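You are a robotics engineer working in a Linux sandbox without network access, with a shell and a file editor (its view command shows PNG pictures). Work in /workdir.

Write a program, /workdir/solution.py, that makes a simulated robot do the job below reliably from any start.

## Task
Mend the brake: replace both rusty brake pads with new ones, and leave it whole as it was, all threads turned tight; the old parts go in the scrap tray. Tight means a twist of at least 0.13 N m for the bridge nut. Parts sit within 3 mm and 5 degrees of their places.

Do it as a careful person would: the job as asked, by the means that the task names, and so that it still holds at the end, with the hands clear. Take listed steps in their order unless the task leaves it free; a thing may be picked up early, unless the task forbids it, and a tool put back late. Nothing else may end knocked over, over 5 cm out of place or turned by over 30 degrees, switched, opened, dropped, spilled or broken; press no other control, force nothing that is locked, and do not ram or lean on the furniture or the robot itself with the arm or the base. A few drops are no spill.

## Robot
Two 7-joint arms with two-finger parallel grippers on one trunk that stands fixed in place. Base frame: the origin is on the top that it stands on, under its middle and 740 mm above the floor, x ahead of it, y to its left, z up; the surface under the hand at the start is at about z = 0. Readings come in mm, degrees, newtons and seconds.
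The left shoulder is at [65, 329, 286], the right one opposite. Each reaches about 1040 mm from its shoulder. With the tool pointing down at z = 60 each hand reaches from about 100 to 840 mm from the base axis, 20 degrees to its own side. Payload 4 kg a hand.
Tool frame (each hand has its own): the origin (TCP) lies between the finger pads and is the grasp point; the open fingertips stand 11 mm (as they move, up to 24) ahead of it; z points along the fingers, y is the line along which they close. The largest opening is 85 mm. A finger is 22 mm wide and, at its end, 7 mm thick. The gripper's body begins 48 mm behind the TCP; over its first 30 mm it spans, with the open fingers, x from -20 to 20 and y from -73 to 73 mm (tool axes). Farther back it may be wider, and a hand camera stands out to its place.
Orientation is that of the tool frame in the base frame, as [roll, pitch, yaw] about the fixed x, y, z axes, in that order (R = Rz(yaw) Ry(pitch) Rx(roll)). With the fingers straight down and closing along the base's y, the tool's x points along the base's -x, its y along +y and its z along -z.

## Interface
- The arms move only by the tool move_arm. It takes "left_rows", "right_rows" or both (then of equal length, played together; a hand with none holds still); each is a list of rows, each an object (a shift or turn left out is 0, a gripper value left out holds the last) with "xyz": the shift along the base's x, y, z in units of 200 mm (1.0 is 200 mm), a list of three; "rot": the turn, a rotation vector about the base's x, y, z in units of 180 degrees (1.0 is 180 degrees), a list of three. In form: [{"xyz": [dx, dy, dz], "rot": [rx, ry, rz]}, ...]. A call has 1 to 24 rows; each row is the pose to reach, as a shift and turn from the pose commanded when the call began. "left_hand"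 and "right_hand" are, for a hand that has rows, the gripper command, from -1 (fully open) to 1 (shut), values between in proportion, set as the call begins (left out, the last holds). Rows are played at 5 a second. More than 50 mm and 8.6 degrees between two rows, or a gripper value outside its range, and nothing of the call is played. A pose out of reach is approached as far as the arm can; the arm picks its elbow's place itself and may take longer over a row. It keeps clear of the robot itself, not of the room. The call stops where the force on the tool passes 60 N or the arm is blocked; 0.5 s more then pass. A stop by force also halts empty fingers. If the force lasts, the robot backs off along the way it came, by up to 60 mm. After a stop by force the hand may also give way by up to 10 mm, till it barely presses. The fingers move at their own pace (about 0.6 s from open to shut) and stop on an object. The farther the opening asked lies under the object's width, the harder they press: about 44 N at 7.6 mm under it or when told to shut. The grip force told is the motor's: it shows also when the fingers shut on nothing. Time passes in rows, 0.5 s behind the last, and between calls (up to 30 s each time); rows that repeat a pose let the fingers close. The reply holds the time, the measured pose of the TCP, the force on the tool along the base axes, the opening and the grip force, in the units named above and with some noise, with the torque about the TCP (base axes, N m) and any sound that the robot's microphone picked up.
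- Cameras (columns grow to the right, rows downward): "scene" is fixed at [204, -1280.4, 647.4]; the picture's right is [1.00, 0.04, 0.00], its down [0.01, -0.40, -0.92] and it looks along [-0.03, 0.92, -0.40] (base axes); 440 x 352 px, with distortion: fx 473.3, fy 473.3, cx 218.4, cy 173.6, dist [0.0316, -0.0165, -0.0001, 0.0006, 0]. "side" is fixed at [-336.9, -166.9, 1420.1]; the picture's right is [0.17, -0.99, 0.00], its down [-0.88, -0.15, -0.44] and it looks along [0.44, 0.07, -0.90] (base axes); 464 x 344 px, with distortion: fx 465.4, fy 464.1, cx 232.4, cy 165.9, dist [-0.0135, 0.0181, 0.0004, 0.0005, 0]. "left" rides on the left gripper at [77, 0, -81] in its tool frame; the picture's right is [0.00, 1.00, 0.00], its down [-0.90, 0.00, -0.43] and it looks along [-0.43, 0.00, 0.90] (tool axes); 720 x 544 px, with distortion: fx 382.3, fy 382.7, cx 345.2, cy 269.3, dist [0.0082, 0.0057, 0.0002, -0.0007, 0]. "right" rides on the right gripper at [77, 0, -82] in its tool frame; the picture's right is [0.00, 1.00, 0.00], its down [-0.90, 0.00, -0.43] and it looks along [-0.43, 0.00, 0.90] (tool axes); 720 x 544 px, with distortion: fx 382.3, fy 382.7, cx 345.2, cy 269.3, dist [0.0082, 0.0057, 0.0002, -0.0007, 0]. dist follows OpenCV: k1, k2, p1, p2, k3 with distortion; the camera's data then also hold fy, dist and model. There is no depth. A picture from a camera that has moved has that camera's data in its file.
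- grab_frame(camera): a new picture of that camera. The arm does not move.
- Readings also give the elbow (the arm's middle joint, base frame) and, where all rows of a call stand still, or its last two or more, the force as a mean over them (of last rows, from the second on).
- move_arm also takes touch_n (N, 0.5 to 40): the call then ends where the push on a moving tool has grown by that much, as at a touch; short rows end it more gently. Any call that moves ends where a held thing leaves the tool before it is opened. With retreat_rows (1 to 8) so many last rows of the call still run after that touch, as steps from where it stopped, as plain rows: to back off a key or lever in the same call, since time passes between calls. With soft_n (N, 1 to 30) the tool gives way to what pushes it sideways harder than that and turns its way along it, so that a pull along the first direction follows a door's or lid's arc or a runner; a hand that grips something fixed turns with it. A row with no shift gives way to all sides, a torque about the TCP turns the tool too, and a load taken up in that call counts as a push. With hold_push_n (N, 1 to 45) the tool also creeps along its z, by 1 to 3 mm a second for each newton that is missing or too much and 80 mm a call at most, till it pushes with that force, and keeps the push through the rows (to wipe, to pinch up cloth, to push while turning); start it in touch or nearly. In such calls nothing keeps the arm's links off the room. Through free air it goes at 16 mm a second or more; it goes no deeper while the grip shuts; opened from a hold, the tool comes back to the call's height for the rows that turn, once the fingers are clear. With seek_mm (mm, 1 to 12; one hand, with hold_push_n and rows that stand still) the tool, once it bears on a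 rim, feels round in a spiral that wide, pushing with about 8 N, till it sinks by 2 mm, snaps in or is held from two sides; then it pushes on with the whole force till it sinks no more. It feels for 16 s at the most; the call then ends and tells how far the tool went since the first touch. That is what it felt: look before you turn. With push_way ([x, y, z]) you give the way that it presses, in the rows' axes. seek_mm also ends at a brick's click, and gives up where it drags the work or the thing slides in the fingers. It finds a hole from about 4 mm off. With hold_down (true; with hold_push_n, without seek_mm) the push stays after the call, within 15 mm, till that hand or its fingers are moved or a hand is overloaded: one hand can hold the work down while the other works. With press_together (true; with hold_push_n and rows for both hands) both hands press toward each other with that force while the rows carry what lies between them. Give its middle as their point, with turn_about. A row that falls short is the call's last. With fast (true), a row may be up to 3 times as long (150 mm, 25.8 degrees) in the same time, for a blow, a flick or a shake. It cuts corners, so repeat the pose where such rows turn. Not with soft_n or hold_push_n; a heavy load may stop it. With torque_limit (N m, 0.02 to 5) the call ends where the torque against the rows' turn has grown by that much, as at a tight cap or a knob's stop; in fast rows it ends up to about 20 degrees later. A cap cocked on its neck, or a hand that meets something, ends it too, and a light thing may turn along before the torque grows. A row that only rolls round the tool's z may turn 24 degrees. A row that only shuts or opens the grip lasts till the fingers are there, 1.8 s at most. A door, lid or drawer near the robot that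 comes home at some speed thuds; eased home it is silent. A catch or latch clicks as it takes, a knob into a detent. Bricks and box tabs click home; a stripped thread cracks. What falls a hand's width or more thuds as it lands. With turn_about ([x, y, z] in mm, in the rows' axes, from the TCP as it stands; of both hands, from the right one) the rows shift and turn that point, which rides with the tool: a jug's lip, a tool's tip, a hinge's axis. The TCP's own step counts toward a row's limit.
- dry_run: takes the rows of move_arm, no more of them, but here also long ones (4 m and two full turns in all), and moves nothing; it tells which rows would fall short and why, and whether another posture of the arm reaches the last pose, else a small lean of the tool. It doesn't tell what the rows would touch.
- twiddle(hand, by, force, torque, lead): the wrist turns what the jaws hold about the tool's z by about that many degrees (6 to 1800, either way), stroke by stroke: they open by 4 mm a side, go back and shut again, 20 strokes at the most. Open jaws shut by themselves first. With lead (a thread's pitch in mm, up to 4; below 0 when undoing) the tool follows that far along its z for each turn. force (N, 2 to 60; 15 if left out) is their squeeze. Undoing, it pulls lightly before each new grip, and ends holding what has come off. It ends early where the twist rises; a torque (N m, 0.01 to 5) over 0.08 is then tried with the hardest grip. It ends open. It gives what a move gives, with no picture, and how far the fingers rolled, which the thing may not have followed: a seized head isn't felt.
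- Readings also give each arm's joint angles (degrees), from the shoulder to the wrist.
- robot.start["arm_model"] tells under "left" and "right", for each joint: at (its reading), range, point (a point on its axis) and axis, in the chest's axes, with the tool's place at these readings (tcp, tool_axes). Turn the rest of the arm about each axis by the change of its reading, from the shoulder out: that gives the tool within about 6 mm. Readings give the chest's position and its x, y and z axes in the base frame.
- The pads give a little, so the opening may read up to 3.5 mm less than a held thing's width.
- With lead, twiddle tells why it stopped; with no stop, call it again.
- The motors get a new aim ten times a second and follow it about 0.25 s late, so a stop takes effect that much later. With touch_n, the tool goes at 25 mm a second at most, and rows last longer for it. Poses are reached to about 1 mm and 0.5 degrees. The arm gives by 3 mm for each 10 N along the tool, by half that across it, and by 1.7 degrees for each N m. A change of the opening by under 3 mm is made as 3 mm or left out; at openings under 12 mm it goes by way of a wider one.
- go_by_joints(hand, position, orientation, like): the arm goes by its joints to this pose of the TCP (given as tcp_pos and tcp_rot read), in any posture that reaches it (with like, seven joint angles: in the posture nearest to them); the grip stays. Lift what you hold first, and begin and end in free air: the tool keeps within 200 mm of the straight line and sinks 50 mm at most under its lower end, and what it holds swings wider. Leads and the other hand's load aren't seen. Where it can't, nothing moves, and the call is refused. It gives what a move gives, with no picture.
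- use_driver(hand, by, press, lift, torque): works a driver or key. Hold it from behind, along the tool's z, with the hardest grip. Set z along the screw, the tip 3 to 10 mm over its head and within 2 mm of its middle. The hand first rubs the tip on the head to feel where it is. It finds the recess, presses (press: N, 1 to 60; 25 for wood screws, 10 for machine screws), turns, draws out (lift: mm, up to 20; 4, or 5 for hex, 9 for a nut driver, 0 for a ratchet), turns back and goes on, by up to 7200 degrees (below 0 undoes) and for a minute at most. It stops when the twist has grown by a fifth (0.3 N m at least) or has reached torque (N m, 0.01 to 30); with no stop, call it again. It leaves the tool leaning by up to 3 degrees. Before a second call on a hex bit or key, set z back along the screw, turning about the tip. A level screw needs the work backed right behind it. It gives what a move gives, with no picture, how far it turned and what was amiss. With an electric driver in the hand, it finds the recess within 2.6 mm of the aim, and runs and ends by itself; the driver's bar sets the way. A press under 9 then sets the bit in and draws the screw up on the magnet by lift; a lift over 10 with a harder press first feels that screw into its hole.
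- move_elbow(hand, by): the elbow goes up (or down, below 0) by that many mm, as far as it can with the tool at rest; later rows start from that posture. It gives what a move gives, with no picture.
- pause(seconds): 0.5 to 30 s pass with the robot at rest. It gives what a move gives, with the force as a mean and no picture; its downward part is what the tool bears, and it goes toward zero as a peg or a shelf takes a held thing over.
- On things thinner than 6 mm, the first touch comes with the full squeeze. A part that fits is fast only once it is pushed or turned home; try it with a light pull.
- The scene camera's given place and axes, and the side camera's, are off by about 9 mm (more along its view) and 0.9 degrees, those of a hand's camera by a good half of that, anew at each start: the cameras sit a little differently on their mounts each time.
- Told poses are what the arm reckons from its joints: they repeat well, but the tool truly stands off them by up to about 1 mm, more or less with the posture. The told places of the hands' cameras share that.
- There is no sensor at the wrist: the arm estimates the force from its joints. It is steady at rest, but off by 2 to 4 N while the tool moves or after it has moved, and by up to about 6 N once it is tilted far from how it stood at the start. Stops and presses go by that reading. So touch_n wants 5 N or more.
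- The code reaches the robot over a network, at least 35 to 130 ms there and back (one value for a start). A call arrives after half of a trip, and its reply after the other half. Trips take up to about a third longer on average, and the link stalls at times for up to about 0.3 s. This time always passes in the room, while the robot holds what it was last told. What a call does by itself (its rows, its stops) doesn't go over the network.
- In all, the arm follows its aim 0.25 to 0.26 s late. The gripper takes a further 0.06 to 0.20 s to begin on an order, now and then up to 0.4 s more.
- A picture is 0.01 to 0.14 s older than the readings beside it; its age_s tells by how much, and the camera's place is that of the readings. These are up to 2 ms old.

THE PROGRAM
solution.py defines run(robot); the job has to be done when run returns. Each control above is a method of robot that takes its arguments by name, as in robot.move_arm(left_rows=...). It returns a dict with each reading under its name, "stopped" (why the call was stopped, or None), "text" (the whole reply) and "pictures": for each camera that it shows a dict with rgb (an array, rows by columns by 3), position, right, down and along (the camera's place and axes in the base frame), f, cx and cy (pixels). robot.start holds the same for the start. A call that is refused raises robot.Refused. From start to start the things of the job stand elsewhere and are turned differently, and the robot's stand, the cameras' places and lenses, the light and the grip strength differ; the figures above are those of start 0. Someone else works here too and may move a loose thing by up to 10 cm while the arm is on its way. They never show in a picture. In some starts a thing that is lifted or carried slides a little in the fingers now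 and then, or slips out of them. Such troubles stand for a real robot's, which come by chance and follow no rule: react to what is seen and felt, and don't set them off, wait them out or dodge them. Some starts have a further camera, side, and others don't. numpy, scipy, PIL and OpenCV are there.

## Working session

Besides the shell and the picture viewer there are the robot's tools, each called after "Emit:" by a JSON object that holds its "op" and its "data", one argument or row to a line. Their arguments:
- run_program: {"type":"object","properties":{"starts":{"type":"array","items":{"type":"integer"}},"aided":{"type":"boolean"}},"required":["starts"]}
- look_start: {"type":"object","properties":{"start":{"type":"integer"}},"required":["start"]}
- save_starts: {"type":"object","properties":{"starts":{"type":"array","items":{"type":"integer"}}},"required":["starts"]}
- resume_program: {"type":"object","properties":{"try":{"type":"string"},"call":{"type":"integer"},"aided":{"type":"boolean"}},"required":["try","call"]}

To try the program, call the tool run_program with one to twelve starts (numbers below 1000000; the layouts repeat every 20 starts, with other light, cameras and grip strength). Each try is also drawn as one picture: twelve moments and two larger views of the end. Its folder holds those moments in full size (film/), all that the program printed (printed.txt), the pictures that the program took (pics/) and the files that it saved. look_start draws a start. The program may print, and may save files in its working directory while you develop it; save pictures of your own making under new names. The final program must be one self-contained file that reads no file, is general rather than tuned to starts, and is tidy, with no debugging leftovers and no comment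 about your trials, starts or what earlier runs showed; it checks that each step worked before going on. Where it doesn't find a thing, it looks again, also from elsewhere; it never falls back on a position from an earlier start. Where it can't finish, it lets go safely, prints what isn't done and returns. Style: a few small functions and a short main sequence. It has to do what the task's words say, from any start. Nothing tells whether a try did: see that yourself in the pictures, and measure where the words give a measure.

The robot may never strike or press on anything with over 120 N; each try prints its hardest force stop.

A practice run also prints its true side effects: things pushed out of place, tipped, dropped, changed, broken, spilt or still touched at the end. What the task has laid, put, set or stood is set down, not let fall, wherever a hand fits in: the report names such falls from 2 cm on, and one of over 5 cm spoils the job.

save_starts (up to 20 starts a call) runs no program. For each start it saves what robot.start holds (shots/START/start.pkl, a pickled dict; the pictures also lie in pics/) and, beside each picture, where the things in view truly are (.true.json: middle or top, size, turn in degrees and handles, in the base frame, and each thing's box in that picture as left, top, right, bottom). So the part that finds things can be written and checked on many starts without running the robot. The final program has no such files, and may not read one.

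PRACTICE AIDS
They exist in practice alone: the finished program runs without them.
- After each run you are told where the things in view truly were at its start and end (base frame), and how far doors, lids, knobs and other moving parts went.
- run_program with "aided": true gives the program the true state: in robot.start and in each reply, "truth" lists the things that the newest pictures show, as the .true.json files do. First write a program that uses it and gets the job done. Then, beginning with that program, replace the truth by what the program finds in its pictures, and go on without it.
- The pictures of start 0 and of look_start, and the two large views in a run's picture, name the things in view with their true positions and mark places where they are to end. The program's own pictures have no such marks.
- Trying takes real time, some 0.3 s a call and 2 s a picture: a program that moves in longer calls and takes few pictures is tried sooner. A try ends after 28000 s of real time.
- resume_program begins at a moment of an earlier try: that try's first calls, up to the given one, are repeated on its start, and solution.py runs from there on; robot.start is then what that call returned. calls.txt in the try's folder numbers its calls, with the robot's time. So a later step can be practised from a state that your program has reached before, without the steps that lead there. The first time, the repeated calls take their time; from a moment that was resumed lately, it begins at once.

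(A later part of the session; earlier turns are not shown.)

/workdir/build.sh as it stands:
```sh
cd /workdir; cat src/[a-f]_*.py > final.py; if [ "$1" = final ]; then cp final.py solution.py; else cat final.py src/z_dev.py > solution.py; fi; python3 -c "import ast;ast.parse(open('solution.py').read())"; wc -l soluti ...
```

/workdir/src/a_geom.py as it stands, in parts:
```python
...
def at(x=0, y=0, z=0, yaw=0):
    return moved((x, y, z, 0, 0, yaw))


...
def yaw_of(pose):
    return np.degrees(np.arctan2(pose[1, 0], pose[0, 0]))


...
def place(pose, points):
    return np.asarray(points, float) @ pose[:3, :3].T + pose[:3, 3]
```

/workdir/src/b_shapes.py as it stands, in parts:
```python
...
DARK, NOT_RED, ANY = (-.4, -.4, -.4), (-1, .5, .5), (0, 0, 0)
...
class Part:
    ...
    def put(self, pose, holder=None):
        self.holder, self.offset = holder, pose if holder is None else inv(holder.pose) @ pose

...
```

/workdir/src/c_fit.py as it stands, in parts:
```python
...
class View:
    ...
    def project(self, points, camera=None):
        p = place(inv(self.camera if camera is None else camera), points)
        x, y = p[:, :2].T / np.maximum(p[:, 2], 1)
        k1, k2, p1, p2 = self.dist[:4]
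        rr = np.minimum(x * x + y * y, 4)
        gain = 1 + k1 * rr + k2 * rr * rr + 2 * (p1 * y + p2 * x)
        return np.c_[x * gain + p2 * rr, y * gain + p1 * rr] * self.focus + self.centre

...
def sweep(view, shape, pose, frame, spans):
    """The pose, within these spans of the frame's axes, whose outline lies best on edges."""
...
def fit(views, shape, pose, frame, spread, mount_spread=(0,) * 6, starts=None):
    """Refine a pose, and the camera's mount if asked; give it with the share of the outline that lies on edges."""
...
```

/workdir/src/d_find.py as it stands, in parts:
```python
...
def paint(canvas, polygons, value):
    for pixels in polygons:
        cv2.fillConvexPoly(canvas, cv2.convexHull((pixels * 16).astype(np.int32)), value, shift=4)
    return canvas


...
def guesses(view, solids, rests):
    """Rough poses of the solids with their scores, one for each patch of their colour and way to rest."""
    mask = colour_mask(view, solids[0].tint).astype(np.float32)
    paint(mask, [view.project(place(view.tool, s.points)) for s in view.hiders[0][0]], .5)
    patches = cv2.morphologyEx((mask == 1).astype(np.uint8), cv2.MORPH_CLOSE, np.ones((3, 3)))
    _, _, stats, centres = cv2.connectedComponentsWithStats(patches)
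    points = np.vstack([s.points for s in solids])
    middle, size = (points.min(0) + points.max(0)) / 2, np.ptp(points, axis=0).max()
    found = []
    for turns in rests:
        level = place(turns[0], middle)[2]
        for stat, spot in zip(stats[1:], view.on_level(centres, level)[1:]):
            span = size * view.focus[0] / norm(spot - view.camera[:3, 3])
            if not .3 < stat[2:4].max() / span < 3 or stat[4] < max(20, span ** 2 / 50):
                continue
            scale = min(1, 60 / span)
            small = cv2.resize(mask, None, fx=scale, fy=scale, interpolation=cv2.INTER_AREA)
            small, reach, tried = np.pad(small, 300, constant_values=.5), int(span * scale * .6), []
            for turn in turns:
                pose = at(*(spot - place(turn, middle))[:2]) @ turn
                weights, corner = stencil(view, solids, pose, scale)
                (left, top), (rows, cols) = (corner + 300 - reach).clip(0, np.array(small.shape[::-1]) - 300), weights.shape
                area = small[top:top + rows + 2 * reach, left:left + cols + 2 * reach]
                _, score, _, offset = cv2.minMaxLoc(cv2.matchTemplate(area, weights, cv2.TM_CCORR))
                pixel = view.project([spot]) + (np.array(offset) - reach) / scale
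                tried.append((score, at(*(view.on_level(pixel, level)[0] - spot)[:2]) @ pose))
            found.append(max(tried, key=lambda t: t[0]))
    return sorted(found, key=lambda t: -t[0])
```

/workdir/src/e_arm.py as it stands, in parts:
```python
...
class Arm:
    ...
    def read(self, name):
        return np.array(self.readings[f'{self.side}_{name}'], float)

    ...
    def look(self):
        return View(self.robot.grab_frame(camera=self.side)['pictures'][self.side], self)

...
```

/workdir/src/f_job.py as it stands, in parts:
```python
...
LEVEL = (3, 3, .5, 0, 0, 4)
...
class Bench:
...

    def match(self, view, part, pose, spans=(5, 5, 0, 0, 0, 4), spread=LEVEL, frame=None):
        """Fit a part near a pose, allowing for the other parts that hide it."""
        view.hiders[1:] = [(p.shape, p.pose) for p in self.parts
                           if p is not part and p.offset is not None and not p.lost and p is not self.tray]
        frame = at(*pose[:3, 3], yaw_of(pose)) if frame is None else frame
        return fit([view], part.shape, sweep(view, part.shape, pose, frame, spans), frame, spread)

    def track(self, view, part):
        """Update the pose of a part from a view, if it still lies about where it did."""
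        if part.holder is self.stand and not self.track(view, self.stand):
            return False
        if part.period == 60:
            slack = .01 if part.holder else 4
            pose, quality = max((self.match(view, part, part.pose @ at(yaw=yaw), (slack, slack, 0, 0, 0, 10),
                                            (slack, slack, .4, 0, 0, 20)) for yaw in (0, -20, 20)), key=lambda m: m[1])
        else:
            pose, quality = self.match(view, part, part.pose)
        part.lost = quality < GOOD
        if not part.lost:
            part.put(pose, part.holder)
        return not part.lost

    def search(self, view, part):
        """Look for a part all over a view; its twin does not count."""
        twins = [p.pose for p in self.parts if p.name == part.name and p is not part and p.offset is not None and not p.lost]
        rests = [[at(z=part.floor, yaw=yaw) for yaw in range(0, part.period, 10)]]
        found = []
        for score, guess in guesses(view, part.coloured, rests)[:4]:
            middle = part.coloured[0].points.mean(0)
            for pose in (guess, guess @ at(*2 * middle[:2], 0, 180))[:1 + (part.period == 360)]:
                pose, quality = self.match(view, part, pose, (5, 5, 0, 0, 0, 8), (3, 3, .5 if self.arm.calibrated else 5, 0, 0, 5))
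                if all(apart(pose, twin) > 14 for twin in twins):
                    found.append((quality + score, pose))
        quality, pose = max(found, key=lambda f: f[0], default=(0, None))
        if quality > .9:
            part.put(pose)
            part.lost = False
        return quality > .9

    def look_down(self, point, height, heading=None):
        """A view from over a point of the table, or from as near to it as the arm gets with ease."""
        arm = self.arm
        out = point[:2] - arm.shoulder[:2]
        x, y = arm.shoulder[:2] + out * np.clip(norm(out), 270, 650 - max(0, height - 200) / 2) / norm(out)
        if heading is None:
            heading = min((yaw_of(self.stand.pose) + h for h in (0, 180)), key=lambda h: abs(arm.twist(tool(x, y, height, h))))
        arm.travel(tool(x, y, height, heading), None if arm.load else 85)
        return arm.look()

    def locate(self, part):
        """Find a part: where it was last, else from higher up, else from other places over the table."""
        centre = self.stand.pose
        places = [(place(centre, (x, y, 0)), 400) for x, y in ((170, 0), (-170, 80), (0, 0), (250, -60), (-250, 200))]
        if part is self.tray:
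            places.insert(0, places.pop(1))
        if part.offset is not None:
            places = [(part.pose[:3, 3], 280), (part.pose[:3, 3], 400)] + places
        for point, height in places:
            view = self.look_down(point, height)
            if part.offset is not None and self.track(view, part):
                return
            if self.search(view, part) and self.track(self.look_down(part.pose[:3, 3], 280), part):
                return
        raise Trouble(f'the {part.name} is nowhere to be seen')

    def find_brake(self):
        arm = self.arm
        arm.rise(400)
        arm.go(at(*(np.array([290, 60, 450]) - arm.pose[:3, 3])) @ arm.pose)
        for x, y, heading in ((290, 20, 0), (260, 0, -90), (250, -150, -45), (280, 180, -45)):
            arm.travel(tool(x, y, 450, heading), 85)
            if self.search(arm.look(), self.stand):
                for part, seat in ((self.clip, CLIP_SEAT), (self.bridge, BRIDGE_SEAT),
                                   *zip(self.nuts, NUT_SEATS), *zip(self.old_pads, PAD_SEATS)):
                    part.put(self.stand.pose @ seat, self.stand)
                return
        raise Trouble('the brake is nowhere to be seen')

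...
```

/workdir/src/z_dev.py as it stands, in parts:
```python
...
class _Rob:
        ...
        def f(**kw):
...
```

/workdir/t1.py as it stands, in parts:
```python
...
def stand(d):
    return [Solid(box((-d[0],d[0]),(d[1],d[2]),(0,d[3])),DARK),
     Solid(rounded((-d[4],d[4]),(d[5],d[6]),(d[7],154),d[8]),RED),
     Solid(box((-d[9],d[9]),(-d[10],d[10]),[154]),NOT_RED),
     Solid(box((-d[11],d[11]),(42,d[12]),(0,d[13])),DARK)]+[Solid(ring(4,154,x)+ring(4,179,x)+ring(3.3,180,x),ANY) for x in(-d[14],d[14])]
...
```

```bash
cd /workdir && python3 - <<'E'
s=open('src/d_find.py').read()
s=s.replace("    paint(mask, [view.project(place(view.tool, s.points)) for s in view.hiders[0][0]], .5)\n","    paint(mask, [view.project(place(pose, s.points)) for shape, pose in view.hiders for s in shape], .5)\n")
open('src/d_find.py','w').write(s)
s=open('src/f_job.py').read()
i=s.index("    def match("); j=s.index("    def track(")
s=s[:i]+'''    def hide(self, view, part):
        """Tell a view what else is known to be there, besides this part."""
        view.hiders[1:] = [(p.shape, p.pose) for p in self.parts
                           if p is not part and p is not self.tray and p.offset is not None and not p.lost]

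    def match(self, view, part, pose, spans=(5, 5, 0, 0, 0, 4), spread=LEVEL, frame=None):
        """Fit a part near a pose; gives the pose and how well it fits."""
        self.hide(view, part)
        frame = at(*pose[:3, 3], yaw_of(pose)) if frame is None else frame
        return fit([view], part.shape, sweep(view, part.shape, pose, frame, spans), frame, spread)

'''+s[j:]
i=s.index("    def search("); j=s.index("    def look_down(")
s=s[:i]+'''    def search(self, view, part):
        """Look for a part all over a view. Gives the likeliest pose and a score, over 1 for a sure find."""
        self.hide(view, part)
        view.hiders[1:] = view.hiders[1:] if part is not self.stand else []
        rests = [[at(z=part.floor, yaw=yaw) for yaw in range(0, part.period, 10)]]
        found = [(0, None)]
        for score, guess in guesses(view, part.coloured, rests)[:4]:
            if score > (.55 if part.shape[0].tint in (ANY, DARK) else .2):
                middle = part.coloured[0].points.mean(0)
                for pose in (guess, guess @ at(*2 * middle[:2], 0, 180))[:1 + (part.period == 360)]:
                    spread = (3, 3, .5 if self.arm.calibrated else 5, 0, 0, 5)
                    pose, quality = self.match(view, part, pose, (5, 5, 0, 0, 0, 8), spread)
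                    found.append((quality + score, pose))
        return max(found, key=lambda f: f[0])

'''+s[j:]
s=s.replace('''            if self.search(view, part) and self.track(self.look_down(part.pose[:3, 3], 280), part):
                return
''','''            score, pose = self.search(view, part)
            if score > .6:
                score, pose = self.search(self.look_down(pose[:3, 3], 240), part)
            if score > 1:
                part.put(pose)
                part.lost = False
                return
''')
s=s.replace('''            if self.search(arm.look(), self.stand):
''','''            score, pose = self.search(arm.look(), self.stand)
            if score > .85:
                self.stand.put(pose)
''')
open('src/f_job.py','w').write(s)
E
sh build.sh
```

```text
987 solution.py
```

Emit:
{"op": "run_program", "data": {
  "starts": [0,6,4,1],
  "aided": true
}}

```text
start 0: the program ran to its end; ended at 383 s after 195 calls; force stops 0; side effects: none; picture: runs/011_start0/film.png
truly, at the start (base frame, mm): new brake pad middle [193.0, -154.0, 42.0], turned -68.0 degrees; new brake pad middle [245.0, -133.0, 42.0], turned -68.0 degrees; pad retainer clip middle [250.0, 50.0, 164.0], turned -90.0 degrees; black caliper bridge middle [250.0, 50.0, 162.0], turned -90.0 degrees; bridge nut middle [250.0, 97.0, 180.0], turned -90.0 degrees; bridge nut middle [250.0, 3.0, 180.0], turned -90.0 degrees; rusty brake pad middle [238.0, 50.0, 145.0], turned -90.0 degrees; rusty brake pad middle [262.0, 50.0, 145.0], turned 90.0 degrees; scrap top [260.0, 320.0, 4.0], turned -90.0 degrees; brake stand middle [255.0, 50.0, 90.0], turned -90.0 degrees; scrap tray middle [260.0, 320.0, 18.0], turned -90.0 degrees; slotted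 pad block middle [219.0, -143.0, 11.0], turned -68.0 degrees; black spin-on filter middle [600.0, 470.0, 41.0], turned -90.0 degrees
truly, at the end (base frame, mm): new brake pad middle [193.0, -154.0, 42.0], turned -68.0 degrees; new brake pad middle [245.0, -133.0, 42.0], turned -68.0 degrees; pad retainer clip middle [249.0, 50.0, 164.0], turned -90.0 degrees; black caliper bridge middle [249.0, 50.0, 162.0], turned -90.0 degrees; bridge nut middle [431.0, 119.0, 12.0], turned 90.0 degrees; bridge nut middle [421.0, 188.0, 12.0], turned 90.0 degrees; rusty brake pad middle [237.0, 50.0, 145.0], turned -90.0 degrees; rusty brake pad middle [261.0, 50.0, 145.0], turned 90.0 degrees; scrap top [260.0, 320.0, 4.0], turned -90.0 degrees; brake stand middle [254.0, 50.0, 90.0], turned -90.0 degrees; slotted pad block middle [219.0, -143.0, 11.0], turned -68.0 degrees; scrap tray middle [260.0, 320.0, 18.0], turned -90.0 degrees
267 the bridge is not where it was
308 the bridge is not where it was
348 the bridge is not where it was
381 the bridge is not where it was
383 not done: the bridge is not where it was

start 6: the program ran to its end; ended at 348 s after 177 calls; force stops 0; side effects: none; picture: runs/011_start6/film.png
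truly, at the start (base frame, mm): new brake pad middle [49.0, -226.0, 42.0], turned -84.0 degrees; new brake pad middle [105.0, -220.0, 42.0], turned -84.0 degrees; pad retainer clip middle [200.0, -50.0, 164.0], turned -90.0 degrees; black caliper bridge middle [200.0, -50.0, 162.0], turned -90.0 degrees; bridge nut middle [200.0, -3.0, 180.0], turned -90.0 degrees; bridge nut middle [200.0, -97.0, 180.0], turned -90.0 degrees; rusty brake pad middle [188.0, -50.0, 145.0], turned -90.0 degrees; rusty brake pad middle [212.0, -50.0, 145.0], turned 90.0 degrees; scrap top [210.0, 220.0, 4.0], turned -90.0 degrees; brake stand middle [205.0, -50.0, 90.0], turned -90.0 degrees; brake leaflet middle [414.0, -434.0, 133.0], turned -96.0 degrees
truly, at the end (base frame, mm): new brake pad middle [49.0, -226.0, 42.0], turned -84.0 degrees; new brake pad middle [105.0, -220.0, 42.0], turned -84.0 degrees; pad retainer clip middle [200.0, -50.0, 164.0], turned -90.0 degrees; black caliper bridge middle [200.0, -50.0, 162.0], turned -90.0 degrees; bridge nut middle [380.0, 9.0, 12.0], turned 90.0 degrees; bridge nut middle [382.0, 70.0, 12.0], turned 150.0 degrees; rusty brake pad middle [188.0, -50.0, 145.0], turned -90.0 degrees; rusty brake pad middle [212.0, -50.0, 145.0], turned 90.0 degrees; scrap top [210.0, 220.0, 4.0], turned -90.0 degrees; brake stand middle [205.0, -50.0, 90.0], turned -90.0 degrees; slotted pad block middle [77.0, -223.0, 11.0], turned -84.0 degrees; scrap tray middle [210.0, 220.0, 18.0], turned -90.0 degrees
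252 the bridge nut does not come free
280 the bridge is not where it was
302 the bridge is not where it was
324 the bridge is not where it was
346 the bridge is not where it was
348 not done: the bridge is not where it was

start 4: the program ran to its end; ended at 214 s after 102 calls; force stops 0; side effects: none; picture: runs/011_start4/film.png
truly, at the start (base frame, mm): new brake pad middle [381.0, -343.0, 42.0], turned -69.0 degrees; new brake pad middle [433.0, -323.0, 42.0], turned -69.0 degrees; pad retainer clip middle [318.0, -106.0, 164.0], turned -45.0 degrees; black caliper bridge middle [318.0, -106.0, 162.0], turned -45.0 degrees; bridge nut middle [285.0, -73.0, 180.0], turned -45.0 degrees; bridge nut middle [351.0, -139.0, 180.0], turned -45.0 degrees; rusty brake pad middle [310.0, -114.0, 145.0], turned -45.0 degrees; rusty brake pad middle [326.0, -98.0, 145.0], turned 135.0 degrees; scrap top [134.0, 92.0, 4.0], turned -45.0 degrees; brake stand middle [322.0, -102.0, 90.0], turned -45.0 degrees; slotted pad block middle [407.0, -333.0, 11.0], turned -69.0 degrees
truly, at the end (base frame, mm): new brake pad middle [381.0, -343.0, 42.0], turned -69.0 degrees; new brake pad middle [433.0, -323.0, 42.0], turned -69.0 degrees; pad retainer clip middle [318.0, -106.0, 164.0], turned -45.0 degrees; black caliper bridge middle [318.0, -106.0, 162.0], turned -45.0 degrees; bridge nut middle [384.0, 84.0, 12.0], turned 135.0 degrees; bridge nut middle [351.0, -140.0, 180.0], turned -45.0 degrees; rusty brake pad middle [310.0, -115.0, 145.0], turned -45.0 degrees; rusty brake pad middle [326.0, -98.0, 145.0], turned 135.0 degrees; scrap top [134.0, 92.0, 4.0], turned -45.0 degrees; brake stand middle [321.0, -103.0, 90.0], turned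 -45.0 degrees; slotted pad block middle [407.0, -333.0, 11.0], turned -69.0 degrees; brake leaflet middle [674.0, -66.0, 133.0], turned -41.0 degrees; scrap tray middle [134.0, 92.0, 18.0], turned -45.0 degrees
158 the bridge nut is not where it was
175 the bridge nut is not where it was
193 the bridge nut is not where it was
210 the bridge nut is not where it was
214 not done: the bridge nut is not where it was

start 1: the program ran to its end; ended at 341 s after 164 calls; force stops 0; side effects: none; picture: runs/011_start1/film.png
truly, at the start (base frame, mm): new brake pad middle [228.0, -332.0, 42.0], turned -112.0 degrees; new brake pad middle [280.0, -353.0, 42.0], turned -112.0 degrees; pad retainer clip middle [150.0, -100.0, 164.0], turned -90.0 degrees; black caliper bridge middle [150.0, -100.0, 162.0], turned -90.0 degrees; bridge nut middle [150.0, -53.0, 180.0], turned -90.0 degrees; bridge nut middle [150.0, -147.0, 180.0], turned -90.0 degrees; rusty brake pad middle [138.0, -100.0, 145.0], turned -90.0 degrees; rusty brake pad middle [162.0, -100.0, 145.0], turned 90.0 degrees; scrap top [160.0, 170.0, 4.0], turned -90.0 degrees; brake leaflet middle [463.0, -495.0, 133.0], turned -89.0 degrees; slotted pad block middle [254.0, -343.0, 11.0], turned -112.0 degrees; brake stand middle [155.0, -100.0, 90.0], turned -90.0 degrees
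truly, at the end (base frame, mm): new brake pad middle [228.0, -332.0, 42.0], turned -112.0 degrees; new brake pad middle [280.0, -353.0, 42.0], turned -112.0 degrees; pad retainer clip middle [149.0, -100.0, 164.0], turned -90.0 degrees; black caliper bridge middle [149.0, -100.0, 162.0], turned -90.0 degrees; bridge nut middle [330.0, -28.0, 12.0], turned 90.0 degrees; bridge nut middle [318.0, 41.0, 12.0], turned 90.0 degrees; rusty brake pad middle [138.0, -100.0, 145.0], turned -90.0 degrees; rusty brake pad middle [161.0, -99.0, 145.0], turned 90.0 degrees; scrap top [160.0, 170.0, 4.0], turned -90.0 degrees; brake stand middle [154.0, -100.0, 90.0], turned -90.0 degrees; scrap tray middle [160.0, 170.0, 18.0], turned -90.0 degrees; slotted pad block middle [254.0, -343.0, 11.0], turned -112.0 degrees
292 the bridge is not where it was
309 the bridge is not where it was
322 the bridge is not where it was
338 the bridge is not where it was
341 not done: the bridge is not where it was
```

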